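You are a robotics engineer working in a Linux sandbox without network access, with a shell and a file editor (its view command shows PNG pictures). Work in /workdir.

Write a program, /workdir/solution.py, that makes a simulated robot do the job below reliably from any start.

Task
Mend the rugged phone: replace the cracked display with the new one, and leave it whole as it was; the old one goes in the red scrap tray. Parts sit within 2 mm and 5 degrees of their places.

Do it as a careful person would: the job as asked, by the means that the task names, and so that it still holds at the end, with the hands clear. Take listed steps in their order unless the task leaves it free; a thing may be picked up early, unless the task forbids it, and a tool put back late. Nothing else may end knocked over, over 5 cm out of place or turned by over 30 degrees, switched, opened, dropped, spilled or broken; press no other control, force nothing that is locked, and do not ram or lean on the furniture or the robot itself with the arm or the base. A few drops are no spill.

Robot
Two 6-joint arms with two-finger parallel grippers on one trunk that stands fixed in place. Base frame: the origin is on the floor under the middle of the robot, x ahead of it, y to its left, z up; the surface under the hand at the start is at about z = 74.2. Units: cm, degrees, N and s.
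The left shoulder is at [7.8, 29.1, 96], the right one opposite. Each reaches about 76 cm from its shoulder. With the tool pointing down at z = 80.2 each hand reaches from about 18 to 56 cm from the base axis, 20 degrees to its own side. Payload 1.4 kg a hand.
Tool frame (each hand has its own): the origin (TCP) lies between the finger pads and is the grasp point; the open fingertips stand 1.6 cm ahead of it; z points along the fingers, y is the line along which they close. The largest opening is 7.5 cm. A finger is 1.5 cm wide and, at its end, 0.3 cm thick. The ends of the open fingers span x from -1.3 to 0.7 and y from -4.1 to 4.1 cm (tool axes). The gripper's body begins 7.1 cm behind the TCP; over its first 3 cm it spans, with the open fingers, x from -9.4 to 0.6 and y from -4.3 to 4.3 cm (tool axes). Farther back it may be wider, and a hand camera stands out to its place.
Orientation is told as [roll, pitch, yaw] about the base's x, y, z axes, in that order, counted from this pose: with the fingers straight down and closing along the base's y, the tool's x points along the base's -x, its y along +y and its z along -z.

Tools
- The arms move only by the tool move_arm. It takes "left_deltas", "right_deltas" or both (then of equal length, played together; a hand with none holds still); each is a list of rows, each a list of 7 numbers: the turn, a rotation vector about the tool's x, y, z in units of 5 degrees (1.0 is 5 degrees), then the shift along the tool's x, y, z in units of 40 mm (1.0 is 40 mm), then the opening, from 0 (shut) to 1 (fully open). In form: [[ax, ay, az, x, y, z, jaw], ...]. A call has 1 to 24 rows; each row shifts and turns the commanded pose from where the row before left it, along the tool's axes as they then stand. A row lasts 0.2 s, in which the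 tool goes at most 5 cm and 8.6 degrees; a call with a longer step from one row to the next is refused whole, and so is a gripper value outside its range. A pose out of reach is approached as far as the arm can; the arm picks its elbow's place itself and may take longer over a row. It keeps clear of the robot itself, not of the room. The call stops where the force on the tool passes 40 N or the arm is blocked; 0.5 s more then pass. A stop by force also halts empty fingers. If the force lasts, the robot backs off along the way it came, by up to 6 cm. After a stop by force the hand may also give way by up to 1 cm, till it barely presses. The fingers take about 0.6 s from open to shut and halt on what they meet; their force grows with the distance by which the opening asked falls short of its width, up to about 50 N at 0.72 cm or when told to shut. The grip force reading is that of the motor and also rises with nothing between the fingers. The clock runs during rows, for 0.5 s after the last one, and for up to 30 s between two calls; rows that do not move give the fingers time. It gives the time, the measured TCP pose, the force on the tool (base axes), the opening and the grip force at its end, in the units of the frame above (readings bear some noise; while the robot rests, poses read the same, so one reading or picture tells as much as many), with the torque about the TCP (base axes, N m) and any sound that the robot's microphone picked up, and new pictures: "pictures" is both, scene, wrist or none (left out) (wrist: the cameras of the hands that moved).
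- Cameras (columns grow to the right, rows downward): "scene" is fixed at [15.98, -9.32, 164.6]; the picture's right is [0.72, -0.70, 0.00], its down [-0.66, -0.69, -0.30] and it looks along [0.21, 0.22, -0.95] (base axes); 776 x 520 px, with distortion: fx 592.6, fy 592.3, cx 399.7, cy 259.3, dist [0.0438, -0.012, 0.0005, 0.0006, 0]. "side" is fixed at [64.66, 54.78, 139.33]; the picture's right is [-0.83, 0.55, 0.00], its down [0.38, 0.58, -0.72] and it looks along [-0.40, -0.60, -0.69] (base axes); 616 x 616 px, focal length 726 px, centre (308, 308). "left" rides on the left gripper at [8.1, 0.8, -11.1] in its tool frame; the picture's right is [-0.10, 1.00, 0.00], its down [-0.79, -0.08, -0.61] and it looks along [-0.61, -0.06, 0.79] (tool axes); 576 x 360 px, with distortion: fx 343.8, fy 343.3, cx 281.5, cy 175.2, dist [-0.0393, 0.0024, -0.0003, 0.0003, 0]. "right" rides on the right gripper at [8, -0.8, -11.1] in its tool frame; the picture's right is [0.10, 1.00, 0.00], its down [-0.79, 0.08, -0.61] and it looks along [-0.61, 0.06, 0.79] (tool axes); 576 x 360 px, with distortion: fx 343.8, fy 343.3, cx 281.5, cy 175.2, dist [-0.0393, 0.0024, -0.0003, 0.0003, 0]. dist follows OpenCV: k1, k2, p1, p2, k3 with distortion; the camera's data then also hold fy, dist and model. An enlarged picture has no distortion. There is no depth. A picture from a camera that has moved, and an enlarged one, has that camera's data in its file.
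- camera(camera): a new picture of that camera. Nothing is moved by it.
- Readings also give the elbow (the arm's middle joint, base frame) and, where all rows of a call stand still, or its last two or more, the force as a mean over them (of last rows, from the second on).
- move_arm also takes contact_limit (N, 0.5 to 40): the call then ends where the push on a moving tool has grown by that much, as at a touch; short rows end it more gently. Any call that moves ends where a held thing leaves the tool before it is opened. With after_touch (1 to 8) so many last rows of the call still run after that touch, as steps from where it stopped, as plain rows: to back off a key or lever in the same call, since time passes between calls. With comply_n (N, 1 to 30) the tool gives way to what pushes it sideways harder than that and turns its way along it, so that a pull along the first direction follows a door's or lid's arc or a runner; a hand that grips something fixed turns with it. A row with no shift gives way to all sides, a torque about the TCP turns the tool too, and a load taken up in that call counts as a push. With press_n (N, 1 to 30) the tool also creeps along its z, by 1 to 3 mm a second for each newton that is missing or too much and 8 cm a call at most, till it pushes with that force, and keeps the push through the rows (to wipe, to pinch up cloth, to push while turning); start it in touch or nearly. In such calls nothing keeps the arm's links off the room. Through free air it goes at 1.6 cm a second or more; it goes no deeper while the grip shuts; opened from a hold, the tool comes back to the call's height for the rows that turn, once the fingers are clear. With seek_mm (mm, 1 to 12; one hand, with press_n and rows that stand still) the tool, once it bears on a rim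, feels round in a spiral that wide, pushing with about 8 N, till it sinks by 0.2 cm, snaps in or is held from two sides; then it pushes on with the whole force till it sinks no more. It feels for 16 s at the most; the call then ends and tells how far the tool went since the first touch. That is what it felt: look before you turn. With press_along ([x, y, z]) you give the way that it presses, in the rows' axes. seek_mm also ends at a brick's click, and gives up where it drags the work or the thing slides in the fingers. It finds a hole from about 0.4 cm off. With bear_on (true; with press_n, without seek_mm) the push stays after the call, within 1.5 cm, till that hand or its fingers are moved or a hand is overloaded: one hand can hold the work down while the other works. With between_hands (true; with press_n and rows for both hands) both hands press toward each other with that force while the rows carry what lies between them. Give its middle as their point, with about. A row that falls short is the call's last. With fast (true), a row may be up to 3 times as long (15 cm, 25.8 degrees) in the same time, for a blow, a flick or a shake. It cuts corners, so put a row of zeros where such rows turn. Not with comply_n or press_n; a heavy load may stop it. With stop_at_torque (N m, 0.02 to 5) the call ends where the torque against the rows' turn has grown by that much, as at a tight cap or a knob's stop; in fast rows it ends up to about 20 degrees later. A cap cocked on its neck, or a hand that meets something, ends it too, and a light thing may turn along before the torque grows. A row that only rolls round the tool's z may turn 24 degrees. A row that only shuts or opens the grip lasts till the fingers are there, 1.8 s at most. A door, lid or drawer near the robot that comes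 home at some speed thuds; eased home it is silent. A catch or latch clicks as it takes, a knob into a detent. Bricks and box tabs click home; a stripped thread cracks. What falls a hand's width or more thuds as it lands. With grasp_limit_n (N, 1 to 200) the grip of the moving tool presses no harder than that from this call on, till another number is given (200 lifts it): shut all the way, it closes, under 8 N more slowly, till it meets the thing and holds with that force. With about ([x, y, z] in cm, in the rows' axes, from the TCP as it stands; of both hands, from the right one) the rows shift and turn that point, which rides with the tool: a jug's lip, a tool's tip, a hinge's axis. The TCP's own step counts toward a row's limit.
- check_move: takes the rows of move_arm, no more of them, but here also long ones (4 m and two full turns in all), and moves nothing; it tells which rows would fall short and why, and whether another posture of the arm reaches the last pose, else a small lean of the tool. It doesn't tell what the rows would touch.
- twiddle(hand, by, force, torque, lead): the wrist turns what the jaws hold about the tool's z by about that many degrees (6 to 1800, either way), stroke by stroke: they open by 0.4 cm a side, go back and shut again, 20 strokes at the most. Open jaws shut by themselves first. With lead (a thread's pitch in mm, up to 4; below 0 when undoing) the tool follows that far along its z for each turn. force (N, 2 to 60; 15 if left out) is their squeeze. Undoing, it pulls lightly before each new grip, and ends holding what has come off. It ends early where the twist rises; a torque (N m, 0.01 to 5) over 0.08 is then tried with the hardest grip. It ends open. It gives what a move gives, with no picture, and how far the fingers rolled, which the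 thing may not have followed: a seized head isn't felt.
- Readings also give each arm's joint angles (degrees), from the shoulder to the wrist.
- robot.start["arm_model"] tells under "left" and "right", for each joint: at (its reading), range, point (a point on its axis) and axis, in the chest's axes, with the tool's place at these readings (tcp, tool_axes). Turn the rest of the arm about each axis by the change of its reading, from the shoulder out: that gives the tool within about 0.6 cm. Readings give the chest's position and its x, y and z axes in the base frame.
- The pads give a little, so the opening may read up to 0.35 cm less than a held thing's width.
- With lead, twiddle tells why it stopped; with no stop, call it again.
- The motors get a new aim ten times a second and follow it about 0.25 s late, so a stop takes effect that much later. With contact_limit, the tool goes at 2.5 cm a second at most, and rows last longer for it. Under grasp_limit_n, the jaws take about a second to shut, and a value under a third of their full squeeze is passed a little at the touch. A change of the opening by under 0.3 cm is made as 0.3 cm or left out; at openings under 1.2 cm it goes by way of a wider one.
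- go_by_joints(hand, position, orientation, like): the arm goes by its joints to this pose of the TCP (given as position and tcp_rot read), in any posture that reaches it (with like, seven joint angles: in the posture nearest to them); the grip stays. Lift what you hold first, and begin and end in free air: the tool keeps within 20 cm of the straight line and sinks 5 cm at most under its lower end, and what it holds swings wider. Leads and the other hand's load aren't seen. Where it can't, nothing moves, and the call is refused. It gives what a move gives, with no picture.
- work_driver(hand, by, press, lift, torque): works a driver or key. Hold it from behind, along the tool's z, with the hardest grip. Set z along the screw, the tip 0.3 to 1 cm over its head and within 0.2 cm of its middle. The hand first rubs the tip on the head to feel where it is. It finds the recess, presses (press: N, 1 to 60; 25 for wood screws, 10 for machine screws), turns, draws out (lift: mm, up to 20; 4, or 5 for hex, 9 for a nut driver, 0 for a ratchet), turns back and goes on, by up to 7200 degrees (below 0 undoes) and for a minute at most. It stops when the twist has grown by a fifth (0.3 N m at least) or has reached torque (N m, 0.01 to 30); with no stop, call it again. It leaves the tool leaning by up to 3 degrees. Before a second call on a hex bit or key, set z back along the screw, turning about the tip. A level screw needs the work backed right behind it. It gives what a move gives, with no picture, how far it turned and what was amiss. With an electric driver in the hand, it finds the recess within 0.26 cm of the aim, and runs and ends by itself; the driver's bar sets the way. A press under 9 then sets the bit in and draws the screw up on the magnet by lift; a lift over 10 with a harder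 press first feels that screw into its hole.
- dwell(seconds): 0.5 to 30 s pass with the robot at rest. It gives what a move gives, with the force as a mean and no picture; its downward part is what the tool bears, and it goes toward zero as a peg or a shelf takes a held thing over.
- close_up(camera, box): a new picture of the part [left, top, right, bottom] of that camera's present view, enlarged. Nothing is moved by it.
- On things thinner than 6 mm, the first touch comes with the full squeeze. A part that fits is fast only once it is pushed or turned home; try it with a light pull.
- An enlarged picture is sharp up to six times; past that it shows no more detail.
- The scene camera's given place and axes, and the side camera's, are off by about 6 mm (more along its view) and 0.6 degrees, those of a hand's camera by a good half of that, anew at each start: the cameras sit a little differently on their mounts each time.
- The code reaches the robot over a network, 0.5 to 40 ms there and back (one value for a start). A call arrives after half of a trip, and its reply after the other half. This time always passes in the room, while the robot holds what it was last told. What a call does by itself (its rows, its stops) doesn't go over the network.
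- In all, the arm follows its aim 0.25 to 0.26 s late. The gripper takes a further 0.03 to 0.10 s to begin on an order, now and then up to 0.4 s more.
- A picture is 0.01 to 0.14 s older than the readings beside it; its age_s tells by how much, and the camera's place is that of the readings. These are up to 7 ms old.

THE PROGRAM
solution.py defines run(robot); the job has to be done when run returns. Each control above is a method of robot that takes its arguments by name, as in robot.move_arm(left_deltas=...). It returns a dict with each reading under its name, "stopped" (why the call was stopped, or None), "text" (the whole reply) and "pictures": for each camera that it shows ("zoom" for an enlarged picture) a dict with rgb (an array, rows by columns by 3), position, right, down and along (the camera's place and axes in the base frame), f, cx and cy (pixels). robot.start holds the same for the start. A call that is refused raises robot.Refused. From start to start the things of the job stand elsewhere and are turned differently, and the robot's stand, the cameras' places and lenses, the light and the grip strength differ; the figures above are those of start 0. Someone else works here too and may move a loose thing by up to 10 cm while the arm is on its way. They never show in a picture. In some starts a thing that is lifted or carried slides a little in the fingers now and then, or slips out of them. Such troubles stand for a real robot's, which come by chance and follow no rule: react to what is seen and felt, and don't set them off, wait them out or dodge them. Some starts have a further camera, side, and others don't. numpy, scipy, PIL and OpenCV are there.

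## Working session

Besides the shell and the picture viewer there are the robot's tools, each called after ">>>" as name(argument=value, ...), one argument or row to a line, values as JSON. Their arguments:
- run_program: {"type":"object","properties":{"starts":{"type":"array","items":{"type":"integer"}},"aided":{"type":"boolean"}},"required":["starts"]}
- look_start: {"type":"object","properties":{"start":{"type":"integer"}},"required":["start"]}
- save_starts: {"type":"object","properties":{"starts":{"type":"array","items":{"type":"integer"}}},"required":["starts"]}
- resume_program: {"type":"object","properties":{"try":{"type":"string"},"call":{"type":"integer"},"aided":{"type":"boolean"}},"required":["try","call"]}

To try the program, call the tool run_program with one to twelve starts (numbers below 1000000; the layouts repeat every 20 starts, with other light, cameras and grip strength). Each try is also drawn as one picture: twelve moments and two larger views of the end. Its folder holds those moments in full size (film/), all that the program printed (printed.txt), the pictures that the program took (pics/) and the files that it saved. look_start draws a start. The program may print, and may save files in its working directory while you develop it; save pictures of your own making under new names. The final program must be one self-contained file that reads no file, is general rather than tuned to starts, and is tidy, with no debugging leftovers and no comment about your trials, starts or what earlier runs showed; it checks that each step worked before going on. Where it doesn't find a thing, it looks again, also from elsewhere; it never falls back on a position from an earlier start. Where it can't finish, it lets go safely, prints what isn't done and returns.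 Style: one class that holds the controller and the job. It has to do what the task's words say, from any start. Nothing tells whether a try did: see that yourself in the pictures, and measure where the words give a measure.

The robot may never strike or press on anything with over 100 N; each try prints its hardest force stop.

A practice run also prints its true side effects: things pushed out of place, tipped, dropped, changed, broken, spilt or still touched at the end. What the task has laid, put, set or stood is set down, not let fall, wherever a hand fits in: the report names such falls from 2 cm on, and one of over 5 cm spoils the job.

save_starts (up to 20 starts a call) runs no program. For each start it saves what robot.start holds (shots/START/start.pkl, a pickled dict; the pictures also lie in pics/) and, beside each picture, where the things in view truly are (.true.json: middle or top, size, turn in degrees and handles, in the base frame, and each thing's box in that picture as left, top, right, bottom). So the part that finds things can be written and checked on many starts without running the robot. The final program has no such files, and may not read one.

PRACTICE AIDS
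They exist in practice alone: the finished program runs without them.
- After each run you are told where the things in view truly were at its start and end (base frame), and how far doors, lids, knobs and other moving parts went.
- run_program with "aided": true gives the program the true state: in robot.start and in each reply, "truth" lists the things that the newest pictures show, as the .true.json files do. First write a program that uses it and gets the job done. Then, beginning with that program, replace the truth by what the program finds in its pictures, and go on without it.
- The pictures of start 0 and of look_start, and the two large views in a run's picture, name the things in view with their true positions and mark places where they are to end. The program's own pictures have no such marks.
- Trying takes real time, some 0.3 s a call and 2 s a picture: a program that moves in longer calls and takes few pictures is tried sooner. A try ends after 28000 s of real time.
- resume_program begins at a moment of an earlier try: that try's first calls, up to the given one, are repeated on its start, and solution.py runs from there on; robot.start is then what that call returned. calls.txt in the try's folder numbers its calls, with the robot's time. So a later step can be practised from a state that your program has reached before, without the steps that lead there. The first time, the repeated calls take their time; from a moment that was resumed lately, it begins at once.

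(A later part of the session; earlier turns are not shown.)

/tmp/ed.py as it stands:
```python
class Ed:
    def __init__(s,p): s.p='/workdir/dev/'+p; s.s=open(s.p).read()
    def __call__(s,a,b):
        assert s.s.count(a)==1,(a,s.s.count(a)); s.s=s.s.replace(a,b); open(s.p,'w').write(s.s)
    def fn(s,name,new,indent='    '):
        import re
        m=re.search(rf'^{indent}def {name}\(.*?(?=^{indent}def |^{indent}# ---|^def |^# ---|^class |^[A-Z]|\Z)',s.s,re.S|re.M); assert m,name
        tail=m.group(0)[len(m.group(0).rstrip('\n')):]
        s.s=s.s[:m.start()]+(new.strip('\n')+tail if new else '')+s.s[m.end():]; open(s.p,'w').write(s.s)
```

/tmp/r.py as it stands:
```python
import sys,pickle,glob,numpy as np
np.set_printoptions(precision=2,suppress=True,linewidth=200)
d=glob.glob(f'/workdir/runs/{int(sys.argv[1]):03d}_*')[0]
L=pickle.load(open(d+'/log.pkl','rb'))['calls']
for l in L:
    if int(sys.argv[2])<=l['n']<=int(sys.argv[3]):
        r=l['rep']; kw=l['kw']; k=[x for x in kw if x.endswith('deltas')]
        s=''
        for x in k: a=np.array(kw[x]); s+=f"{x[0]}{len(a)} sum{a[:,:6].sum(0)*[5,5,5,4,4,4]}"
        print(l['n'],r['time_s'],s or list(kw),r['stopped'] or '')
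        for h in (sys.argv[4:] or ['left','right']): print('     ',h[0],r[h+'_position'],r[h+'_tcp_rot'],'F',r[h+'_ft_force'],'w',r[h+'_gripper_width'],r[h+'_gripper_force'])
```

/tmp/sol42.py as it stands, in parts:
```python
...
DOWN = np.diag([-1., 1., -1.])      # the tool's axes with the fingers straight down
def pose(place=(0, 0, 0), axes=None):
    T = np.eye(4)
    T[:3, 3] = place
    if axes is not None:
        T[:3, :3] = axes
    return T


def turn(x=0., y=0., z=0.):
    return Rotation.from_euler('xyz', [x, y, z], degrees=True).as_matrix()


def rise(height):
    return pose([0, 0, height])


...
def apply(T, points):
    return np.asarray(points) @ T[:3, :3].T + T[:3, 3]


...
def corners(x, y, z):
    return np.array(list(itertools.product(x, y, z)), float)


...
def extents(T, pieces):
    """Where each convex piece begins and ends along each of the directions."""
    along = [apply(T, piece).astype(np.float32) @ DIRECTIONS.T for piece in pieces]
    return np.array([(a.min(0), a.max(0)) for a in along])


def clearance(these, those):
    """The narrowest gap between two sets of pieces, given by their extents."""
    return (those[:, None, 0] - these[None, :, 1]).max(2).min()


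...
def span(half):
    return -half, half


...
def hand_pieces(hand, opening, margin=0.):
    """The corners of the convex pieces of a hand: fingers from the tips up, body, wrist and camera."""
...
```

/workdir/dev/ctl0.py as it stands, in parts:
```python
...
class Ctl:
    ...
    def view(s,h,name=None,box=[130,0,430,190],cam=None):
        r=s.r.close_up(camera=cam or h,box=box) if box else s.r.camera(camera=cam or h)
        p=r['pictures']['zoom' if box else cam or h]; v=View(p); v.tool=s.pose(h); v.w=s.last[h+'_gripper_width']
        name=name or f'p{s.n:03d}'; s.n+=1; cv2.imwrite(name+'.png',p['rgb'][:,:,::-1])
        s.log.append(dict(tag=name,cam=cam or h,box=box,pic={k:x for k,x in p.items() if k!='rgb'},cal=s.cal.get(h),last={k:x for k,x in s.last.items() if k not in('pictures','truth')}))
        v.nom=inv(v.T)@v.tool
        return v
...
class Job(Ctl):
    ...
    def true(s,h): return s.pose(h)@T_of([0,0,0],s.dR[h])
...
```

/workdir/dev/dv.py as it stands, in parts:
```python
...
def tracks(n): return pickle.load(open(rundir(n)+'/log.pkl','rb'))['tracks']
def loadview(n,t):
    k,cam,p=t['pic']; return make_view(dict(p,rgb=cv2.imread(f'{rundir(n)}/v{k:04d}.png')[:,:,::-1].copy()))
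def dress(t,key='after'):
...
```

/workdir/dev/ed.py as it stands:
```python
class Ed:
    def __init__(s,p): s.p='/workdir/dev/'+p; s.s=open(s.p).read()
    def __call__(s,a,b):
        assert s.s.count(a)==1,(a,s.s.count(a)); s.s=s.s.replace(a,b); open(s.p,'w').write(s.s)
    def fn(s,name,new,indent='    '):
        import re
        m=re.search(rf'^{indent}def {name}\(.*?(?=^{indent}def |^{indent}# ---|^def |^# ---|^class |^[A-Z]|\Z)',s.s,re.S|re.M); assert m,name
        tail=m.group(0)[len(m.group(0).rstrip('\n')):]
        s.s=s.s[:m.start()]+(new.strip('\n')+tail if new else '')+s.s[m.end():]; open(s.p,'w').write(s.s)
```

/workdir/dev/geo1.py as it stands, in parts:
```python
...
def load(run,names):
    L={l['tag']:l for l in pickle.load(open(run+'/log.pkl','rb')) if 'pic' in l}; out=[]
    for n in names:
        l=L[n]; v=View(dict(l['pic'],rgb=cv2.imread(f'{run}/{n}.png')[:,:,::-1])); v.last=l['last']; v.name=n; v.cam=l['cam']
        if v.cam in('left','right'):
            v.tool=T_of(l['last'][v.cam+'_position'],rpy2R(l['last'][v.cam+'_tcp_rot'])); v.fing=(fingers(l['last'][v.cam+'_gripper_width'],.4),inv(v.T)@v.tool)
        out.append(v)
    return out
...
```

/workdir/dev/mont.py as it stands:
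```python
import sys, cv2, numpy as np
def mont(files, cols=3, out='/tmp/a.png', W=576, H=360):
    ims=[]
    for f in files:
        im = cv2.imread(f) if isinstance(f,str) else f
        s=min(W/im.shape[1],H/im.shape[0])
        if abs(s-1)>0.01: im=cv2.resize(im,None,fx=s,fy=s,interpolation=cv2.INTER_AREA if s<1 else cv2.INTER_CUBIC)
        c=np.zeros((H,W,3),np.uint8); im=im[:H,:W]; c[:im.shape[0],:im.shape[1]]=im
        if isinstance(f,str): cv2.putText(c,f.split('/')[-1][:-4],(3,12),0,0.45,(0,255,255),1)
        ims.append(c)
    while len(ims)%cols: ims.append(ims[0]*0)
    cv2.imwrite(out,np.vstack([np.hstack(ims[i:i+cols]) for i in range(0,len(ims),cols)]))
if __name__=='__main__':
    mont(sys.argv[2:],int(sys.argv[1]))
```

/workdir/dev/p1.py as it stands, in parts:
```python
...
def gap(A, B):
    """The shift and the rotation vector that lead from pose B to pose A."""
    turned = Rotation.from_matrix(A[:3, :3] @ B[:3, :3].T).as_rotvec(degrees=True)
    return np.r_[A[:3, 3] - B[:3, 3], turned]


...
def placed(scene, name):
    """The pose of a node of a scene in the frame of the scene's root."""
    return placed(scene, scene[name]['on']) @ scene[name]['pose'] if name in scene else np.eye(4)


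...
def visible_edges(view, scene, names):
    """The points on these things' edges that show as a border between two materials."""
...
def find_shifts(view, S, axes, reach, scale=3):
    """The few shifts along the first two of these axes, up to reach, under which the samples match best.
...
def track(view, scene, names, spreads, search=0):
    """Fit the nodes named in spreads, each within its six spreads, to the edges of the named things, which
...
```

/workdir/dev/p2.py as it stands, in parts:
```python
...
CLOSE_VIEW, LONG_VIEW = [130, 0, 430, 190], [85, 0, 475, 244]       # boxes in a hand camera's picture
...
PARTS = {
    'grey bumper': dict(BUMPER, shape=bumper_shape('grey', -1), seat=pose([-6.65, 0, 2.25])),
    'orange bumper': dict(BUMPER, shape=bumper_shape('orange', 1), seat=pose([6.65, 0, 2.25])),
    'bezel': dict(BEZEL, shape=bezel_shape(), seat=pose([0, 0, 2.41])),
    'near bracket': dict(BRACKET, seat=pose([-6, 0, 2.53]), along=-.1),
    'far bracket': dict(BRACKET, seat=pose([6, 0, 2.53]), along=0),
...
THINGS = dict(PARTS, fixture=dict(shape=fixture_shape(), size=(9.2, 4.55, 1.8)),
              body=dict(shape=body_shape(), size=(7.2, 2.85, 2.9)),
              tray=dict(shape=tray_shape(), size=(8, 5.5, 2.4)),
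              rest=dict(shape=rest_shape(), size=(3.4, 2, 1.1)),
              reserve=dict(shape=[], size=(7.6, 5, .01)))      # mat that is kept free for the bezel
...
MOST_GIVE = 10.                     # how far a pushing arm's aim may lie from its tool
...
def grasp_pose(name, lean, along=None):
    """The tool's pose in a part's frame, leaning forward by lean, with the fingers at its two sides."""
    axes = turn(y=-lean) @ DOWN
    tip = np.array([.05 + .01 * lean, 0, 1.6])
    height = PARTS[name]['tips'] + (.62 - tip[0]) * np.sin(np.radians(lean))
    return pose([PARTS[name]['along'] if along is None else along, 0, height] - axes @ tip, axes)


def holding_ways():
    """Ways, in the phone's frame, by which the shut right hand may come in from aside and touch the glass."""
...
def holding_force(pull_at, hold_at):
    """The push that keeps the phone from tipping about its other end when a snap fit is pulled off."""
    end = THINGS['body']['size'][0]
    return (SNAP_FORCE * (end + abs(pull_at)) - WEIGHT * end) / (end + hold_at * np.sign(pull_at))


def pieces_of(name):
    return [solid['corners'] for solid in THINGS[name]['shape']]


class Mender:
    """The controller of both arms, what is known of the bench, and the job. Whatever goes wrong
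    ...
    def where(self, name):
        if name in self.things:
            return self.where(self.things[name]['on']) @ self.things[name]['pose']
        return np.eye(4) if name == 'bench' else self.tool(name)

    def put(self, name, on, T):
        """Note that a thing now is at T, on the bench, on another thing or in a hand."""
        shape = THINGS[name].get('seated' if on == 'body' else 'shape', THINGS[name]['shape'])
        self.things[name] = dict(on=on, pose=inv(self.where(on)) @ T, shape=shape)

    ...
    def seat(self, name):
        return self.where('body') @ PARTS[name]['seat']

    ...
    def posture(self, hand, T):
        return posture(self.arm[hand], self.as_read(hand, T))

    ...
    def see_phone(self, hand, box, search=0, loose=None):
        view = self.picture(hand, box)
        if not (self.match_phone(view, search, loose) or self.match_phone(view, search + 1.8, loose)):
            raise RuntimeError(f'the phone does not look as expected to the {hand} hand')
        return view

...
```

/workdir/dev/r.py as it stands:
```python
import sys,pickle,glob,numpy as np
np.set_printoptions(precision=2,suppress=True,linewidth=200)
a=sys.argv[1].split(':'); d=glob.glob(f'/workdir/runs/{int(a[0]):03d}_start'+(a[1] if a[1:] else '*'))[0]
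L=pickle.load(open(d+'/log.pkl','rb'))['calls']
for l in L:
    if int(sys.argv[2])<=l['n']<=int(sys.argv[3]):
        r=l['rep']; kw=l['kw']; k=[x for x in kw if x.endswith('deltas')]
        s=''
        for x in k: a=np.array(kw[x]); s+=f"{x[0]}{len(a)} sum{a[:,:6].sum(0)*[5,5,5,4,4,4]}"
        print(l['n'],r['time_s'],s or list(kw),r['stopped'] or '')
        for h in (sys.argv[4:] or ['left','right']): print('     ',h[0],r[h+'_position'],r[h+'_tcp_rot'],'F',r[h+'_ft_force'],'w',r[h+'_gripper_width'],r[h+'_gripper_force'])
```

```bash
cd /workdir && grep "see r" runs/042_start42/dev.txt | head; rm -f /tmp/a.png; python3 dev/dv.py 42:42 1 2 133 45 159; python3 dev/r.py 42:42 130 133 right;  python3 dev/r.py 42:42 42 45 right; python3 dev/r.py 42:52 130 133 right
```

```text
[44]    see r fixture s5 0.95 slack[ 0.34  1.19  1.14 -0.34 -4.   -6.73]
[46]    see r fixture s1.2 0.87 slack[ 0.21  0.85 -0.13 -0.65 -0.63 -0.18]
[91]    see r fixture s5 0.98 slack[ 3.07  0.04 -1.61 -4.97  0.75 -4.57]
[93]    see r fixture s1.2 0.98 slack[ 0.44  0.02 -0.17 -0.87  0.46  0.61]
[133]    see r fixture s5 0.12 slack[-0.63 -0.68 -0.34  1.99 -1.38  0.35]
[133]    see r fixture s6.8 0.11 slack[-0.4   0.01 -0.2  -0.03 -1.29 -1.  ]
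[159]    see r fixture s5 0.14 slack[-0.62 -0.64 -0.37  1.83 -1.49  0.25]
[159]    see r fixture s6.8 0.09 slack[-0.24 -0.28 -0.09  0.71 -1.07 -1.6 ]
[183]    see r fixture s5 0.10 slack[-0.89 -0.64 -0.42  1.91 -2.17 -0.32]
[183]    see r fixture s6.8 0.08 slack[-0.71  0.08 -0.3  -0.14 -2.   -0.83]
130 184.2 r3 sum[0. 0. 0. 0. 0. 0.] 
      r [26.9, -35.82, 93.67] [0.3, 0.8, 0.1] F [-0.9, -0.1, 1.3] w 0.06 0.0
131 187.5 r14 sum[-36.71  -3.37 -40.05 -27.95  18.3   12.64] 
      r [48.69, -6.07, 88.08] [31.3, -15.9, 36.5] F [-7.9, -2.2, -1.1] w 0.06 0.1
132 188.2 ['hand', 'position', 'orientation', 'like'] 
      r [50.12, -5.62, 87.77] [30.4, -19.2, 37.0] F [-8.9, -2.0, -1.6] w 0.06 0.0
42 68.4 r13 sum[-47.74   4.81 -23.52 -24.31  19.52  16.81] 
      r [47.41, -7.84, 86.32] [43.6, -7.1, 22.9] F [-7.6, -1.4, 0.3] w 0.06 0.2
43 69.1 ['hand', 'position', 'orientation', 'like'] 
      r [46.97, -7.89, 86.28] [44.3, -5.7, 22.8] F [-2.9, -1.2, -0.4] w 0.06 0.1
45 71.6 r8 sum[ 1.12 -5.67 -7.34  0.13  2.05  8.95] 
      r [44.37, -0.38, 80.06] [44.2, -13.9, 24.9] F [6.9, 1.4, -1.9] w 0.06 0.0
130 192.2 r3 sum[0. 0. 0. 0. 0. 0.] 
      r [28.75, -35.07, 93.41] [1.1, 0.9, -2.8] F [0.7, -0.5, -0.1] w 0.0 0.0
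131 196.1 r17 sum[-44.62  -4.77  -7.87 -19.48  36.13  22.81] 
      r [48.79, 7.24, 86.61] [44.0, -7.3, 2.1] F [-5.5, -3.0, 0.0] w 0.0 0.1
132 196.9 ['hand', 'position', 'orientation', 'like'] 
      r [48.84, 7.33, 86.65] [44.2, -7.3, 1.9] F [-3.8, -1.9, -0.6] w 0.0 0.0[ WARN:0@0.281] global loadsave.cpp:275 findDecoder imread_('/workdir/runs/042_start42/v0045.png'): can't open/read file: check file path/integrity
Traceback (most recent call last):
  File "/workdir/dev/dv.py", line 37, in <module>
    show(sys.argv[1],[int(c) for c in sys.argv[4:]],int(sys.argv[2]),int(sys.argv[3]))
    ~~~~^^^^^^^^^^^^^^^^^^^^^^^^^^^^^^^^^^^^^^^^^^^^^^^^^^^^^^^^^^^^^^^^^^^^^^^^^^^^^^
  File "/workdir/dev/dv.py", line 35, in show
    mont(ims,cols,W=576*z,H=360*z)
    ~~~~^^^^^^^^^^^^^^^^^^^^^^^^^^
  File "/workdir/dev/mont.py", line 6, in mont
    s=min(W/im.shape[1],H/im.shape[0])
            ^^^^^^^^
AttributeError: 'NoneType' object has no attribute 'shape'
```

View /tmp/a.png

```text
The path /tmp/a.png does not exist. Please provide a valid path.
```

```bash
cd /workdir && rm -f /tmp/a.png; python3 dev/dv.py 42:42 1 2 133 44 46 91
```

```text
(no output)
```

View /tmp/a.png

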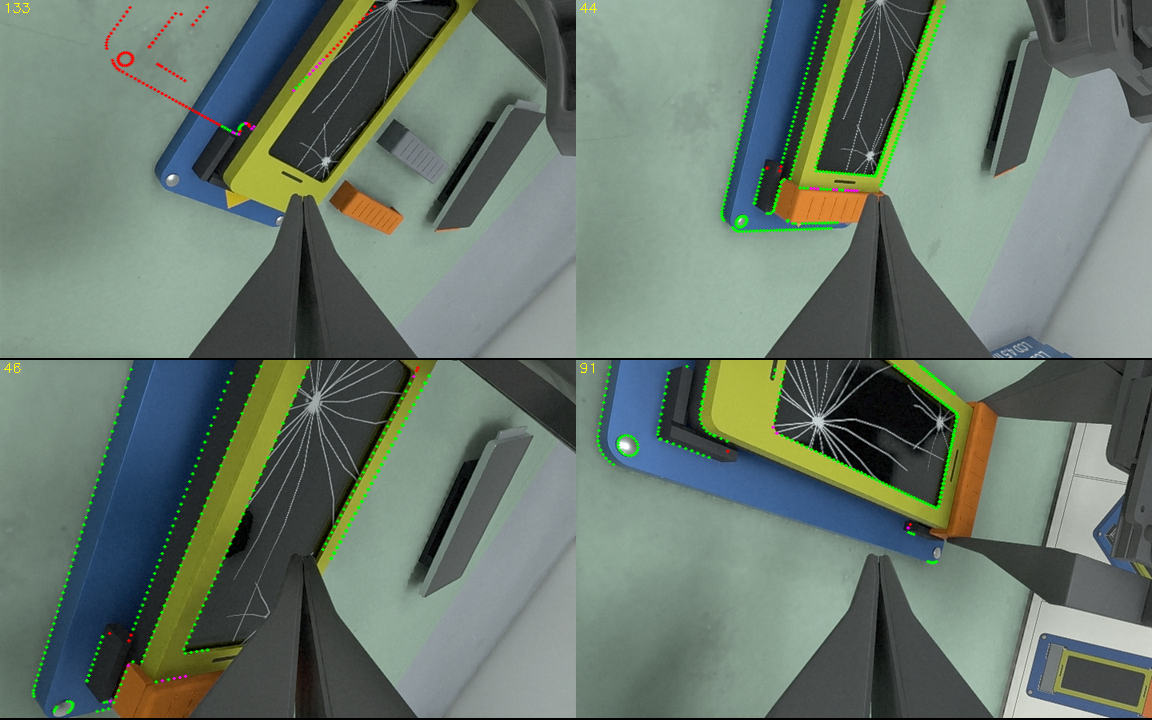

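```bash
cd /workdir && cat > /tmp/e3.py <<'EOF'
from ed import Ed
e=Ed('p1.py')
e('''def visible_edges(view, scene, names):
    """The points on these things' edges that show as a border between two materials."""''','''def visible_edges(view, scene, names, beyond=-5):
    """The points on these things' edges that show as a border between two materials,
    in the picture or so many pixels beyond it."""''')
e("(S['uv'] > 5).all(1) & (S['uv'] < view['size'] - 6).all(1))","(S['uv'] > -beyond).all(1) & (S['uv'] < view['size'] + beyond).all(1))")
e('''        if shift is not None:
            S = visible_edges(view, scene, names)
''','''        if shift is not None:
            S = visible_edges(view, scene, names, 40 * search)
''')
e('''        found = find_shifts(view, visible_edges(view, scene, names), placed(scene, names[0])[:3, :3], reach)
        return [(poses, shift, (12, 7, 4, 3)) for shift in found]
''','''        S = visible_edges(view, scene, names, 40 * search)
        planes = [np.eye(3)] * (reach > 2) + [placed(scene, names[0])[:3, :3]]
        return [(poses, shift, (12, 7, 4, 3)) for axes in planes for shift in find_shifts(view, S, axes, reach)]
''')
EOF
PYTHONPATH=dev python3 /tmp/e3.py
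cat > /tmp/t16.py <<'EOF'
import sys; sys.path.insert(0,'/workdir/dev')
from dv import *
import time
for n in sys.argv[2:]:
  for t in tracks(n):
    if t['pic'][1]=='right' and t['names'][0]=='fixture' and t['search'] in (3,5):
        v=loadview(n,t); sc=dress(t,'before'); t0=time.time(); r=track(v,sc,t['names'],dict(slack=[2,2,2,5,5,5]),float(sys.argv[1]))
        print(n,t['pic'][0],round(r,2),gap(sc['slack']['pose'],np.eye(4)),gap(t['after']['slack']['pose'],np.eye(4))[:3],round(time.time()-t0,1),flush=True)
EOF
python3 /tmp/t16.py 6 42:42 42:51 42:52 42:33 41:22 41:27 41:31 41:32
```

```text
42:42 44 0.94 [ 0.35  1.2   1.15 -0.33 -4.05 -6.73] [0.34 1.19 1.14] 0.5
42:42 91 0.98 [ 3.08  0.04 -1.61 -4.97  0.72 -4.6 ] [ 3.07  0.04 -1.61] 1.7
42:42 133 0.98 [-2.64  2.47 -1.28  2.38 -9.49 -8.96] [-0.63 -0.68 -0.34] 1.3
42:42 159 0.98 [-2.62  2.52 -1.26  2.33 -9.5  -8.93] [-0.62 -0.64 -0.37] 1.3
42:42 183 0.89 [ -2.97   1.81  -1.26  -0.91 -11.12 -10.2 ] [-0.89 -0.64 -0.42] 1.3
42:42 208 0.98 [-2.48  2.48 -1.18  2.32 -9.22 -8.7 ] [-0.49 -0.67 -0.28] 1.4
42:42 231 0.98 [-2.79  2.49 -1.38  2.07 -9.83 -9.26] [1.03 1.05 0.35] 1.3
42:42 254 0.98 [-2.39  2.45 -1.05  2.18 -9.06 -8.66] [-0.35 -0.64 -0.21] 0.5
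42:51 45 0.98 [ 1.11  0.11 -1.42 -2.04 -1.5   4.17] [ 1.11  0.11 -1.42] 0.5
42:52 44 0.96 [-1.55  0.24  0.75  0.21  0.5   2.89] [-1.49  0.25  0.74] 0.5
42:52 90 0.96 [ 1.91 -0.03  0.63 -0.8   0.51  3.03] [ 1.88 -0.03  0.63] 0.4
42:52 133 0.97 [-1.22  0.27  0.78  0.48  0.    2.36] [-1.12  0.28  0.74] 0.3
42:33 47 0.94 [ 1.09  0.84  0.61 -1.79  0.11 -3.87] [1.07 0.84 0.61] 0.5
42:33 89 0.84 [-1.35 -1.4   0.28  2.74 -0.27 -3.32] [-1.25 -1.43  0.29] 3.3
42:33 129 0.88 [-1.2  -1.36  0.    2.81  0.74 -3.29] [-1.09 -1.4   0.01] 1.3
42:33 172 0.96 [-1.8  -0.18 -1.14  1.81 -1.52 -0.07] [-1.79 -0.18 -1.14] 0.4
41:22 68 0.96 [ -1.15   1.17  -1.65   0.36  -6.81 -11.32] [ 0.95  1.63 -0.97] 0.5
41:22 70 0.97 [ 3.18 -2.1   1.5  -1.1   3.71  8.46] [ 0.94 -2.82  0.12] 0.4
41:22 96 0.89 [ 0.49  0.28 -0.36 -0.81 -4.93 -5.28] [ 0.46  0.28 -0.37] 3.3
41:22 144 0.98 [ 1.65  0.17 -2.39 -5.27  1.04 -4.19] [ 1.64  0.17 -2.39] 0.6
41:22 187 0.89 [ -1.58   0.15  -1.33  -3.85  -7.24 -10.37] [ 0.76  0.76 -0.47] 0.6
41:27 43 0.99 [-0.58  0.16 -0.17 -0.11 -2.73 -3.63] [-0.59  0.16 -0.17] 0.5
41:27 92 0.95 [ 0.49  1.08 -0.97 -3.75  0.41 -1.43] [ 0.48  1.08 -0.96] 0.5
41:27 132 0.98 [-0.6   0.2  -0.17  0.04 -2.84 -3.57] [-0.59  0.2  -0.17] 0.3
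41:31 44 0.99 [ 0.9  -0.13 -1.35 -1.64 -1.27  4.81] [ 0.88 -0.14 -1.35] 0.4
41:31 88 0.88 [-0.47  0.51 -1.65  2.21 -0.88  4.45] [-0.47  0.5  -1.65] 0.5
41:31 132 0.97 [ 0.93 -0.04 -1.36 -1.42 -1.34  4.86] [ 0.93 -0.05 -1.35] 0.3
41:32 44 0.95 [-0.77  0.42  1.08  0.88 -0.28  3.36] [-0.77  0.43  1.08] 0.5
41:32 88 0.98 [ 1.08 -0.11  1.04 -0.36  0.56  3.32] [ 1.06 -0.11  1.04] 0.4
41:32 139 0.91 [-0.33  0.98  1.12  1.67 -1.3   2.53] [-0.31  0.99  1.21] 0.4
```

```bash
cd /workdir && cat > /tmp/e4.py <<'EOF'
from ed import Ed
e=Ed('p2.py')
e("MOST_GIVE = 10.                     # how far a pushing arm's aim may lie from its tool",
  "MOST_GIVE, MOST_PUSH = 9., 13.      # how far a pushing arm's aim may lie from its tool; what the glass bears")
e("return min(20, 10 * MOST_GIVE","return min(MOST_PUSH, 10 * MOST_GIVE")
e("self.see_phone('right', LONG_VIEW, 5)","self.see_phone('right', LONG_VIEW, 6)")
e("spreads = dict(slack=[1, 1, 1, 3, 3, 3] if search else [.2, .2, .2, .7, .7, .7])","spreads = dict(slack=np.array([1, 1, 1, 3, 3, 3]) * (.22 + .7 * search ** .5))")
EOF
PYTHONPATH=dev python3 /tmp/e4.py
cat > /tmp/t17.py <<'EOF'
import sys,json,time; sys.path.insert(0,'/workdir/dev')
from dv import *
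def options(self,name):
    body, part = self.where('body'), self.where(name)
    grasps = [grasp_pose(name, lean, along) for lean in range(0, 31, 5) for along in PARTS[name]['pull_at']]
    grasps = [(grasp, min(self.bend('left', part @ grasp), 55), apply(PARTS[name]['seat'] @ grasp, [0, 0, 1.6])[0],
               extents(part @ grasp, hand_pieces('left', 2 * PARTS[name]['size'][1]))) for grasp in grasps]
    pulled = extents(part, [np.r_[piece, piece + [0, 0, .7]] for piece in pieces_of(name)])
    others = [extents(self.where(other), [corners(span(size[0]), span(size[1]), (0, size[2]))]) for other, size in ((other, THINGS[other]['size']) for other in self.things)]
    others.append(extents(body, [corners(span(40), span(60), (-1, 0)), corners((12, 40), span(60), (0, 2))]))
    pieces, plans = hand_pieces('right', 0), []
    for hold_at, tilt, way in holding_ways():
        way = [body @ T for T in way]; holder = [extents(T, pieces) for T in way]
        room = min(clearance(holder[2][6:], np.concatenate(others)) - .3, clearance(holder[2], pulled) + .8)
        strength = room > .7 and self.strength(way[2])
        if not strength: continue
        qs=[self.posture('right',T) for T in way]
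        if any(q is None for q in qs): continue
        for grasp, bend, pull_at, worker in grasps:
            apart = min(clearance(extent, worker) - spare for extent, spare in zip(holder, (1.2, 0, 0)))
            if bend and apart>.3: plans.append([pull_at,np.degrees(np.arcsin(grasp[0,2])),bend,hold_at,tilt,min(q[2] for q in qs),apart,room,strength,holding_force(pull_at,hold_at)])
    return np.array(plans)
for s in map(int,sys.argv[1:]):
    class R:
        start=pickle.load(open(f'/workdir/shots/{s}/start.pkl','rb'))
    m=Mender(R()); m.things,_=pickle.load(open(f'/tmp/lay{s}.pkl','rb'))
    for n in list(PARTS)[:-1]: m.put(n,'body',m.seat(n))
    out={}
    for n in ('grey bumper','orange bumper','bezel'):
        out[n]=options(m,n); del m.things[n]
    pickle.dump(out,open(f'/tmp/opt{s}.pkl','wb'))
EOF
(python3 /tmp/t17.py 0 1 7 8 10 &  python3 /tmp/t17.py 11 12 13 15; wait)
cat > /tmp/t18.py <<'EOF'
import pickle,numpy as np
np.set_printoptions(precision=1,suppress=True,linewidth=170)
print('pull lean Lbend hold tilt Rbend apart room S need')
for s in (15,0,8,1,10,11,13,7,12):
    o=pickle.load(open(f'/tmp/opt{s}.pkl','rb'))
    for n,P in o.items():
        # pareto: for each (sign pull, hold) best apart with Rbend>45
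        for sg in (-1,1):
            for h in np.unique(P[:,3].round(1)):
                Q=P[(np.sign(P[:,0])==sg)&(P[:,3].round(1)==h)&(P[:,5]>44)]
                if len(Q):
                    mer=np.minimum(Q[:,6],2.5)+.5*np.minimum(Q[:,7],2)+.25*Q[:,8]+.03*Q[:,2]
                    print(s,n[:4],Q[mer.argmax()])
EOF
python3 /tmp/t18.py
```

```text
pull lean Lbend hold tilt Rbend apart room S need
15 grey [-6.5 15.  55.   0.  56.  85.3  0.5  1.  13.  11.3]
15 grey [-6.5 15.  55.   1.4 56.  78.9  1.5  1.3 13.  13.9]
15 grey [-6.5 15.  55.   2.7 56.  73.   2.7  1.3 13.  18. ]
15 oran [  6.7   5.   55.   -2.7  56.  119.1   2.9   2.3  13.   18.5]
15 oran [  6.7   5.   55.   -1.4  56.  136.5   2.7   2.   13.   14.2]
15 oran [  6.7   0.   53.8   0.   45.  129.1   2.4   2.8  13.   11.5]
15 oran [  6.7   0.   53.8   1.4  45.  129.7   2.4   2.5  12.5   9.7]
15 oran [  6.7   0.   53.8   2.7  56.  133.    2.5   1.4  11.4   8.4]
15 beze [-5.8 15.  55.   2.7 45.  69.7  1.   0.7 13.  17. ]
15 beze [  6.    0.   55.   -2.7  45.  112.2   2.    0.7  13.   17.4]
15 beze [  6.    0.   55.   -1.4  45.  131.1   1.2   0.8  12.9  13.4]
15 beze [  6.    0.   55.    0.   56.  124.3   1.6   0.8  13.   10.9]
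15 beze [  6.    0.   55.    1.4  56.  122.7   0.7   0.8  13.    9.2]
0 grey [-6.5 15.  55.   0.  56.  81.9  0.5  1.  13.  11.3]
0 grey [-6.5 15.  55.   1.4 56.  75.5  1.5  1.3 13.  13.9]
0 grey [-6.5 15.  55.   2.7 56.  69.7  2.7  1.3 13.  18. ]
0 oran [ 6.7  0.  55.  -2.7 45.  97.2  2.6  3.  13.  18.4]
0 oran [  6.7   0.   55.   -1.4  56.  119.9   3.    3.   12.1  14.2]
0 oran [  6.7   0.   55.    0.   45.  120.4   2.4   2.8  12.2  11.5]
0 oran [  6.7   0.   55.    1.4  45.  120.5   2.4   2.5  11.4   9.7]
0 oran [  6.7   0.   55.    2.7  66.  122.    2.5   2.1  10.4   8.4]
0 beze [-5.8 15.  55.   2.7 45.  62.3  1.   0.7 13.  17. ]
0 beze [ 6.   0.  55.  -2.7 45.  97.2  2.   0.7 13.  17.4]
0 beze [  6.    0.   55.   -1.4  45.  116.4   1.1   1.   13.   13.4]
0 beze [  6.    0.   55.    0.   56.  111.3   1.6   0.8  13.   10.9]
0 beze [  6.    0.   55.    1.4  56.  109.8   0.7   0.8  13.    9.2]
8 grey [-6.5 15.  55.   0.  56.  72.3  0.5  1.  13.  11.3]
8 grey [-6.5 15.  55.   1.4 56.  65.   1.5  1.3 13.  13.9]
8 grey [-6.5 15.  55.   2.7 56.  58.6  2.7  1.3 13.  18. ]
8 oran [ 6.7  0.  55.  -2.7 45.  79.6  2.6  3.  13.  18.4]
8 oran [ 6.7  0.  55.  -1.4 56.  87.3  3.3  1.4 13.  14.2]
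8 oran [  6.7   0.   55.    0.   56.  107.6   2.6   3.   10.8  11.5]
8 oran [  6.7   0.   55.    1.4  56.  111.4   2.9   3.   10.    9.7]
8 oran [  6.7   0.   55.    2.7  66.  113.    2.5   2.1   9.4   8.4]
8 beze [-5.8 15.  55.   2.7 45.  46.   1.   0.7 13.  17. ]
8 beze [ 6.   0.  55.  -2.7 45.  79.6  2.   0.7 13.  17.4]
8 beze [ 6.   0.  55.  -1.4 45.  88.9  0.9  1.1 13.  13.4]
8 beze [ 6.   0.  55.   0.  56.  96.7  1.6  0.8 13.  10.9]
8 beze [ 6.   0.  55.   1.4 56.  95.1  0.7  0.8 13.   9.2]
8 beze [  6.    0.   55.    2.7  45.  100.    0.5   0.8  10.8   7.9]
1 grey [-6.3 30.  55.  -2.7 56.  76.   1.4  1.5 13.   8.1]
1 grey [-6.3 30.  55.  -1.4 56.  69.8  2.3  1.5 13.   9.4]
1 grey [-6.3 30.  55.   0.  45.  62.9  2.2  2.1 13.  11.2]
1 grey [-6.3 30.  55.   1.4 56.  81.7  2.6  2.  13.  13.7]
1 grey [-6.3 30.  55.   2.7 56.  94.   2.5  2.1 13.  17.9]
1 oran [  6.9  25.   55.   -2.7  56.  136.4   2.5   1.5  13.   18.8]
1 oran [  6.9  20.   55.   -1.4  56.  133.4   2.5   1.5  13.   14.4]
1 oran [  6.9  20.   55.    0.   56.  135.    2.5   1.4  12.4  11.7]
1 oran [  6.8  15.   43.    1.4  56.  132.    2.3   1.4  12.3   9.8]
1 oran [  6.8  15.   43.    2.7  56.  132.3   1.9   1.   11.1   8.5]
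1 beze [-5.7 30.  55.   0.  45.  62.9  1.6  0.9 13.  10.5]
1 beze [-5.7 30.  55.   1.4 45.  55.3  2.8  0.8 13.  13. ]
1 beze [-5.7 30.  55.   2.7 45.  71.6  2.8  0.8 13.  16.9]
1 beze [  6.2  20.   55.   -2.7  35.  123.7   0.6   0.9  13.   17.7]
1 beze [  6.3  25.   55.   -1.4  45.  130.9   0.5   0.9  13.   13.7]
1 beze [  6.2  20.   55.    0.   27.  114.2   0.3   0.9  13.   11.1]
10 grey [-6.3 30.  55.  -2.7 56.  75.8  1.4  1.5 13.   8.1]
10 grey [-6.3 30.  55.  -1.4 56.  69.6  2.3  1.5 13.   9.4]
10 grey [-6.3 30.  55.   0.  45.  58.7  2.2  2.1 13.  11.2]
10 grey [-6.3 30.  55.   1.4 56.  79.9  2.6  2.  13.  13.7]
10 grey [-6.3 30.  55.   2.7 56.  89.2  2.5  2.1 13.  17.9]
10 oran [  6.8  10.   49.8  -2.7  56.  128.9   2.7   2.   12.8  18.6]
10 oran [  6.8  15.   55.   -1.4  56.  127.3   3.1   1.5  12.3  14.3]
10 oran [  6.8  10.   49.8   0.   56.  124.3   2.6   1.5  12.2  11.6]
10 oran [  6.8  15.   55.    1.4  56.  125.4   2.3   1.4  11.    9.8]
10 oran [  6.8  10.   49.8   2.7  66.  123.3   2.2   1.5  10.2   8.4]
10 beze [-5.7 30.  55.   0.  45.  58.7  1.6  0.9 13.  10.5]
10 beze [-5.7 30.  55.   1.4 45.  50.4  2.8  0.8 13.  13. ]
10 beze [-5.7 30.  55.   2.7 45.  66.7  2.8  0.8 13.  16.9]
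10 beze [  6.1  10.   53.8  -2.7  45.  119.8   0.8   1.   13.   17.6]
10 beze [  6.3  25.   55.   -1.4  45.  122.7   0.5   0.9  12.4  13.7]
10 beze [  6.2  15.   55.    0.   45.  119.8   0.3   0.9  12.2  11. ]
10 beze [  6.1   5.   38.8   1.4  35.  108.9   0.3   0.8  13.    9.2]
11 grey [-6.3 30.  55.  -2.7 56.  72.9  1.4  1.5 13.   8.1]
11 grey [-6.3 30.  55.  -1.4 56.  66.7  2.3  1.5 13.   9.4]
11 grey [-6.3 30.  55.   0.  45.  50.5  2.2  2.1 13.  11.2]
11 grey [-6.3 30.  55.   1.4 56.  72.3  2.6  2.  13.  13.7]
11 grey [-6.3 30.  55.   2.7 56.  81.7  2.5  2.1 13.  17.9]
11 oran [ 6.7  5.  52.3 -2.7 56.  99.9  2.9  2.3 13.  18.5]
11 oran [  6.7   5.   52.3  -1.4  56.  118.    2.7   2.   11.2  14.2]
11 oran [  6.8  10.   55.    0.   66.  117.1   3.8   2.1  10.2  11.6]
11 oran [  6.7   5.   52.3   1.4  45.  110.1   2.3   2.5  10.9   9.7]
11 oran [  6.7   5.   52.3   2.7  66.  115.4   2.8   1.5   9.4   8.4]
11 beze [-5.7 30.  55.   0.  45.  50.5  1.6  0.9 13.  10.5]
11 beze [-5.7 30.  55.   1.4 35.  49.5  1.3  1.4 13.  13. ]
11 beze [-5.7 30.  55.   2.7 45.  55.5  2.8  0.8 13.  16.9]
11 beze [ 6.   0.  41.9 -2.7 45.  91.3  2.   0.7 13.  17.4]
11 beze [  6.    0.   41.9  -1.4  45.  105.6   1.1   1.   12.9  13.4]
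11 beze [  6.    0.   41.9   0.   56.  104.9   1.6   0.8  12.8  10.9]
11 beze [ 6.1  5.  55.   1.4 35.  98.6  0.3  0.8 12.2  9.2]
13 grey [-6.3 30.  55.  -2.7 56.  45.3  1.4  1.5 12.6  8.1]
13 grey [-6.3 30.  55.  -1.4 66.  66.6  1.6  1.5 12.1  9.4]
13 grey [-6.3 30.  55.   0.  66.  60.9  2.7  1.5 11.9 11.2]
13 grey [-6.3 30.  55.   1.4 56.  44.2  2.8  1.3 11.7 13.7]
13 grey [-6.3 30.  55.   2.7 56.  56.6  2.5  2.1 11.1 17.9]
13 oran [ 6.7  0.  55.  -2.7 45.  46.1  2.6  3.  13.  18.4]
13 oran [ 6.7  0.  55.  -1.4 56.  59.4  3.3  1.4 12.2 14.2]
13 oran [ 6.7  0.  55.   0.  56.  83.5  2.6  3.   9.5 11.5]
13 oran [ 6.7  0.  55.   1.4 56.  88.5  2.9  3.   8.8  9.7]
13 oran [ 6.7  0.  55.   2.7 66.  90.8  2.5  2.1  8.3  8.4]
13 beze [-5.7 30.  55.   1.4 45.  49.8  0.4  0.7 11.7 13. ]
13 beze [ 6.   0.  55.  -2.7 45.  46.1  2.   0.7 13.  17.4]
13 beze [ 6.   0.  55.  -1.4 45.  60.6  0.9  1.1 12.2 13.4]
13 beze [ 6.   0.  55.   0.  56.  71.8  1.6  0.8 11.1 10.9]
13 beze [ 6.   0.  55.   1.4 56.  69.3  0.7  0.8 10.9  9.2]
13 beze [ 6.   0.  55.   2.7 45.  73.5  0.5  0.8  9.5  7.9]
7 grey [-6.3 30.  55.  -2.7 56.  47.9  1.4  1.5 13.   8.1]
7 grey [-6.3 30.  55.  -1.4 66.  75.   1.6  1.5 13.   9.4]
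7 grey [-6.3 30.  55.   0.  66.  69.   2.7  1.5 13.  11.2]
7 grey [-6.3 30.  55.   1.4 56.  56.1  2.6  2.  13.  13.7]
7 grey [-6.3 30.  55.   2.7 56.  69.5  2.5  2.1 13.  17.9]
7 oran [  6.9  25.   55.   -2.7  56.  118.8   2.5   1.5  11.9  18.8]
7 oran [  6.9  20.   46.7  -1.4  56.  115.5   2.5   1.5  11.7  14.4]
7 oran [  6.9  25.   55.    0.   56.  117.1   2.3   1.4  10.6  11.7]
7 oran [  6.9  20.   46.7   1.4  56.  113.8   1.8   1.4  10.4   9.8]
7 oran [  6.9  20.   46.7   2.7  45.  106.5   0.6   2.1  10.5   8.5]
7 beze [-5.7 30.  55.   0.  45.  55.7  0.3  0.8 13.  10.5]
7 beze [-5.7 30.  55.   1.4 45.  45.3  1.4  0.8 13.  13. ]
7 beze [-5.7 30.  55.   2.7 45.  58.5  1.4  0.9 13.  16.9]
7 beze [  6.3  30.   55.   -2.7  35.  106.6   0.5   0.9  13.   17.8]
7 beze [ 6.3 25.  55.  -1.4 27.  96.1  0.4  0.9 13.  13.7]
7 beze [ 6.2 20.  51.   0.  27.  92.4  0.3  0.9 13.  11.1]
12 grey [-6.3 30.  55.  -2.7 66.  64.6  0.7  1.5 13.   8.1]
12 grey [-6.3 30.  55.  -1.4 66.  58.1  1.6  1.5 12.7  9.4]
12 grey [-6.3 30.  55.   0.  66.  50.4  2.7  1.5 12.4 11.2]
12 grey [-6.3 30.  55.   1.4 66.  64.3  2.4  1.5 11.6 13.7]
12 grey [-6.3 30.  55.   2.7 56.  46.6  2.5  2.1 11.6 17.9]
12 oran [ 6.8 10.  46.  -2.7 66.  82.4  3.2  1.2 12.1 18.6]
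12 oran [ 6.8 15.  55.  -1.4 66.  99.5  3.2  2.1  9.  14.3]
12 oran [ 6.8 15.  55.   0.  66.  96.1  3.   2.1  8.9 11.7]
12 oran [ 6.8 10.  46.   1.4 66.  92.4  2.5  2.1  8.7  9.8]
12 oran [ 6.8 10.  46.   2.7 66.  94.   2.2  1.5  8.2  8.4]
12 beze [ 6.2 15.  55.  -2.7 27.  67.9  0.4  0.9 12.8 17.6]
12 beze [ 6.2 15.  55.  -1.4 35.  77.7  0.4  0.9 11.3 13.6]
12 beze [ 6.2 15.  55.   0.  45.  86.7  0.3  0.9  9.9 11. ]
```

```bash
cd /workdir && cat > /tmp/t19.py <<'EOF'
import sys,json,time; sys.path.insert(0,'/workdir/dev')
from dv import *
from scipy.optimize import differential_evolution
def opt(self,name,end):
    body, part = self.where('body'), self.where(name)
    pulled = extents(part, [np.r_[piece, piece + [0, 0, .7]] for piece in pieces_of(name)])
    others = [extents(self.where(other), [corners(span(size[0]), span(size[1]), (0, size[2]))]) for other, size in ((other, THINGS[other]['size']) for other in self.things)]
    others.append(extents(body, [corners(span(40), span(60), (-1, 0)), corners((12, 40), span(60), (0, 2))])); others=np.concatenate(others)
    pieces=hand_pieces('right',0); lp=hand_pieces('left', 2 * PARTS[name]['size'][1])
    def f(p,show=False):
        lean,x,y,bearing,tilt,spin=p; grasp=grasp_pose(name,lean,end)
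        axes = turn(z=bearing) @ turn(y=-tilt) @ turn(z=spin) @ DOWN
        touch = pose([x, y, 2.95], axes) @ rise(-1.6); way=[body@T for T in (rise(2.2) @ touch @ rise(-9), rise(2.2) @ touch, touch)]
        holder = [extents(T, pieces) for T in way]; worker=extents(part@grasp,lp)
        r=(clearance(holder[2][6:], others) - .3, clearance(holder[2], pulled) + .8); room=min(r)
        ap=[clearance(extent, worker) - spare for extent, spare in zip(holder, (1.2, 0, 0))]; apart=min(ap)
        mer=min(apart,2.2)+min(apart-1,0)+min(room,1.5)+2*min(room-.7,0)
        if apart<0 or room<0: return -mer+20
        q=self.posture('right',way[2]); lb=self.bend('left',part@grasp)
        if q is None or not lb: return -mer+10
        S=self.strength(way[2]); need=holding_force(apply(PARTS[name]['seat'] @ grasp, [0, 0, 1.6])[0],x)
        if show: print(name[:4],end,np.array(p).round(1),'apart',np.round(ap,1),'room',np.round(r,1),f'Rb {q[2]:.0f} Lb {lb:.0f} S {S:.1f} need {need:.1f}',flush=True)
        return -(mer+.35*min(S-need,1.5)+.05*min(q[2],55)+.04*min(lb,55))
    r=differential_evolution(f,[(0,35),(-3.5,3.5),(.3,1.2),(10,130),(25,70),(-125,125)],seed=0,maxiter=25,popsize=10,polish=False); f(r.x,True)
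for s in map(int,sys.argv[1:]):
    class R:
        start=pickle.load(open(f'/workdir/shots/{s}/start.pkl','rb'))
    m=Mender(R()); m.things,_=pickle.load(open(f'/tmp/lay{s}.pkl','rb'))
    for n in list(PARTS)[:-1]: m.put(n,'body',m.seat(n))
    for n in ('grey bumper','orange bumper','bezel'):
        for end in PARTS[n]['pull_at']: print(s,end=' '); opt(m,n,end)
        del m.things[n]
EOF
time (python3 /tmp/t19.py 12 15 13 >/tmp/o1 &  python3 /tmp/t19.py 7 11 8 > /tmp/o2; wait); cat /tmp/o1 /tmp/o2
```

```text
12 grey 0 [ 34.9  -0.7   0.6  89.4  64.9 -92.4] apart [3.2 2.2 3.2] room [2.1 5.1] Rb 65 Lb 130 S 12.3 need 10.2
12 oran 0 [13.3  2.2  0.3 78.2 63.3 88.1] apart [2.2 2.2 2.4] room [1.9 3.8] Rb 94 Lb 56 S 8.4 need 8.9
12 beze 6 [ 10.3   2.    0.5  30.9  46.3 -86.8] apart [0.9 1.1 0.9] room [2.3 0.7] Rb 85 Lb 51 S 9.3 need 8.6
12 15 grey 0 [ 18.8   0.4   0.8 121.5  45.4 -96.8] apart [2.2 2.2 2.5] room [1.5 6.3] Rb 54 Lb 117 S 13.0 need 11.9
15 oran 0 [ 6.7  1.2  0.6 84.8 68.9 84.5] apart [3.3 3.4 3.5] room [1.7 4.7] Rb 133 Lb 67 S 11.7 need 9.9
15 beze 6 [  0.6   0.5   0.7  39.   56.6 -75.2] apart [4.5 1.8 2.6] room [1.2 0.7] Rb 136 Lb 59 S 11.7 need 10.1
15 beze -6 [ 18.1   0.5   1.  120.6  42.8 -93.9] apart [1.2 1.2 1.5] room [2.5 1.1] Rb 55 Lb 115 S 13.0 need 11.4
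13 grey 0 [ 34.8  -0.8   0.6  95.7  64.4 -94.2] apart [3.8 2.9 4. ] room [1.8 5.2] Rb 62 Lb 146 S 12.0 need 10.1
13 oran 0 [ 0.6  1.8  0.5 89.7 52.8 77.6] apart [2.3 2.4 2.4] room [3.3 4. ] Rb 82 Lb 60 S 9.1 need 9.3
13 beze 6 [ 0.4  2.7  1.1 78.9 53.6 93.6] apart [2.2 2.2 2.4] room [2.  0.7] Rb 86 Lb 63 S 8.5 need 7.9
13 beze -6 [ 34.7   0.5   0.3  93.5  49.  -90.8] apart [1.9 2.5 2.6] room [3.  0.7] Rb 44 Lb 145 S 12.2 need 11.2
7 grey 0 [ 31.7  -0.2   0.5  91.1  66.8 -93.2] apart [3.6 2.4 3.8] room [1.7 5.7] Rb 78 Lb 110 S 13.0 need 10.8
7 oran 0 [  24.1    0.8    0.4   41.6   51.1 -117.6] apart [2.2 2.2 2.2] room [1.7 5.4] Rb 115 Lb 57 S 10.5 need 10.6
7 beze 6 [ 21.6   0.9   1.   34.2  57.1 -72.9] apart [1.2 0.7 0.6] room [0.9 0.9] Rb 115 Lb 55 S 10.1 need 9.9
7 beze -6 [ 34.6   0.7   1.1  96.1  50.9 -89. ] apart [2.3 2.7 2.7] room [2.7 0.8] Rb 53 Lb 111 S 13.0 need 11.7
11 grey 0 [ 31.9  -0.1   0.7 102.   49.8 -97.3] apart [2.5 2.7 2.5] room [2.  5.9] Rb 62 Lb 129 S 13.0 need 11.0
11 oran 0 [ 6.3  3.4  0.4 74.8 62.3 89.5] apart [2.3 2.3 2.5] room [1.6 2.6] Rb 114 Lb 56 S 9.4 need 7.9
11 beze 6 [ 1.7  1.2  0.5 68.3 51.7 96.7] apart [4.7 1.9 3.4] room [1.6 0.7] Rb 115 Lb 47 S 10.0 need 9.3
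11 beze -6 [ 34.9   0.6   1.2  98.8  42.2 -84.3] apart [2.2 2.4 2.2] room [3.2 1.2] Rb 56 Lb 131 S 13.0 need 11.5
8 grey 0 [ 18.7   0.8   0.3 110.1  54.9 -94.7] apart [2.3 2.1 2.6] room [1.4 6.7] Rb 56 Lb 135 S 13.0 need 12.6
8 oran 0 [ 0.8  3.3  0.8 77.6 58.1 83.4] apart [2.4 2.3 2.5] room [2.  2.6] Rb 111 Lb 77 S 9.4 need 7.9
8 beze 6 [ 3.6  2.   0.8 78.6 52.  93.7] apart [2.4 2.  2.5] room [2.3 0.7] Rb 110 Lb 84 S 9.8 need 8.5
8 beze -6 [ 18.1   0.7   0.8 109.5  49.6 -97.2] apart [0.8 1.  1.4] room [2.  0.6] Rb 53 Lb 133 S 13.0 need 11.7
real	1m1.297s
user	1m53.105s
sys	0m3.654s
```

```bash
cd /workdir && python3 - <<'EOF'
import json,glob,pickle,numpy as np
for s in range(20):
    d={}
    for f in glob.glob(f'shots/{s}/pics/*.true.json'):
        j=json.load(open(f)); j=j if isinstance(j,list) else j.get('things',j)
        for t in j: d[t['name']]=t
    p=np.array(d['rugged phone body']['middle'])
    print(s,p[:2],[(k,(np.array(v.get('middle',v.get('top')))-p).round(0).tolist(),v.get('size'),v.get('turn')) for k,v in d.items() if not any(w in k for w in('display','phone','bumper','scrap','rest','cloth'))])
st=pickle.load(open('shots/0/start.pkl','rb')); print(st['arm_model']['right']['range'])
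EOF
```

```text
Traceback (most recent call last):
  File "<stdin>", line 7, in <module>
KeyError: 'middle'
```

```bash
cd /workdir && python3 - <<'EOF'
import json,glob,pickle,numpy as np
j=json.load(open(glob.glob('shots/11/pics/*scene*.true.json')[0])); print(str(j)[:600])
for s in range(20):
    d={}
    for f in glob.glob(f'shots/{s}/pics/*.true.json'):
        j=json.load(open(f)); j=j if isinstance(j,list) else j.get('things',j)
        for t in j: d[t['name']]=t
    g=lambda v:np.array([v[k] for k in v if 'middle' in k or k.startswith('top')][0])
    p=g(d['rugged phone body'])
    print(s,p[:2],[(k,(g(v)-p).round(0).tolist(),[v[a] for a in v if 'size' in a or 'turn' in a]) for k,v in d.items() if not any(w in k for w in('display','phone','bumper','scrap','rest','cloth'))])
st=pickle.load(open('shots/0/start.pkl','rb')); print(st['arm_model']['right']['range'])
EOF
```

```text
{'time_s': 0.0, 'things': [{'name': 'rugged phone body', 'centre': [43.0, 9.5, 76.3], 'size': [5.7, 14.4, 1.5], 'yaw': -90.0, 'tilt': 0, 'foot_top_z': [75.6, 77.1]}, {'name': 'new display', 'centre': [51.0, 28.5, 75.5], 'size': [5.0, 11.3, 0.5], 'yaw': -51.0, 'tilt': 0, 'foot_top_z': [75.3, 75.8], 'box': [505, 397, 559, 485]}, {'name': 'phone bezel', 'centre': [43.0, 9.5, 77.0], 'size': [6.0, 14.4, 0.7], 'yaw': -90.0, 'tilt': 0, 'foot_top_z': [76.6, 77.3], 'box': [399, 286, 470, 376]}, {'name': 'orange bumper', 'centre': [49.6, 9.5, 77.1], 'size': [6.6, 1.7, 1.4], 'yaw': -90.0, 'tilt': 0, 'fooTraceback (most recent call last):
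  File "<stdin>", line 9, in <module>
  File "<stdin>", line 8, in <lambda>
IndexError: list index out of range
```

```bash
cd /workdir && python3 - <<'EOF'
import json,glob,pickle,numpy as np
for s in range(20):
    d={}
    for f in glob.glob(f'shots/{s}/pics/*.true.json'):
        for t in json.load(open(f))['things']: d[t['name']]=t
    p=np.array(d['rugged phone body']['centre'])
    print(s,p[:2],[(k,(np.array(v['centre'])-p).round(0).tolist(),v['size'],v['yaw']) for k,v in d.items() if 'centre' in v and not any(w in k for w in('display','phone','bumper','scrap','rest','cloth'))])
st=pickle.load(open('shots/0/start.pkl','rb')); print(st['arm_model']['right']['range'])
EOF
```

```text
0 [38.   9.5] [('leaflet', [27.0, -4.0, 11.0], [42.0, 19.3, 26.5], -99.0)]
1 [43.  -0.5] [('leaflet', [28.0, 7.0, 11.0], [42.0, 19.3, 26.5], -84.0)]
2 [43.  -0.5] [('leaflet', [33.0, 5.0, 11.0], [42.0, 19.3, 26.5], -93.0)]
3 [38.   9.5] [('leaflet', [22.0, 9.0, 11.0], [42.0, 19.3, 26.5], -88.0)]
4 [38.   9.5] [('leaflet', [29.0, -2.0, 11.0], [42.0, 19.3, 26.5], -87.0)]
5 [38.   9.5] [('leaflet', [23.0, -2.0, 11.0], [42.0, 19.3, 26.5], -85.0)]
6 [38.   9.5] [('leaflet', [26.0, -5.0, 11.0], [42.0, 19.3, 26.5], -89.0)]
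7 [48.   4.5] [('leaflet', [25.0, -3.0, 11.0], [42.0, 19.3, 26.5], -104.0)]
8 [38.  14.5] [('leaflet', [25.0, 13.0, 11.0], [42.0, 19.3, 26.5], -97.0)]
9 [38.  14.5] [('leaflet', [22.0, 4.0, 11.0], [42.0, 19.3, 26.5], -87.0)]
10 [43.   4.5] []
11 [43.   9.5] [('leaflet', [23.0, -13.0, 11.0], [42.0, 19.3, 26.5], -97.0)]
12 [48.  14.5] [('leaflet', [27.0, 0.0, 11.0], [42.0, 19.3, 26.5], -109.0)]
13 [43.  19.5] [('leaflet', [27.0, -2.0, 11.0], [42.0, 19.3, 26.5], -76.0)]
14 [43.   9.5] []
15 [38.   4.5] [('leaflet', [32.0, -4.0, 11.0], [42.0, 19.3, 26.5], -88.0)]
16 [38.   9.5] [('leaflet', [25.0, -11.0, 11.0], [42.0, 19.3, 26.5], -99.0)]
17 [43.   9.5] [('leaflet', [26.0, 7.0, 11.0], [42.0, 19.3, 26.5], -90.0)]
18 [38.   4.5] [('leaflet', [22.0, -1.0, 11.0], [42.0, 19.3, 26.5], -88.0)]
19 [43.  -0.5] [('leaflet', [22.0, -8.0, 11.0], [42.0, 19.3, 26.5], -94.0)]
[[-148.0, 173.0], [-88.0, 118.0], [0.0, 0.0], [2.0, 175.0], [-88.0, 88.0], [2.0, 178.0], [-118.0, 118.0]]
```

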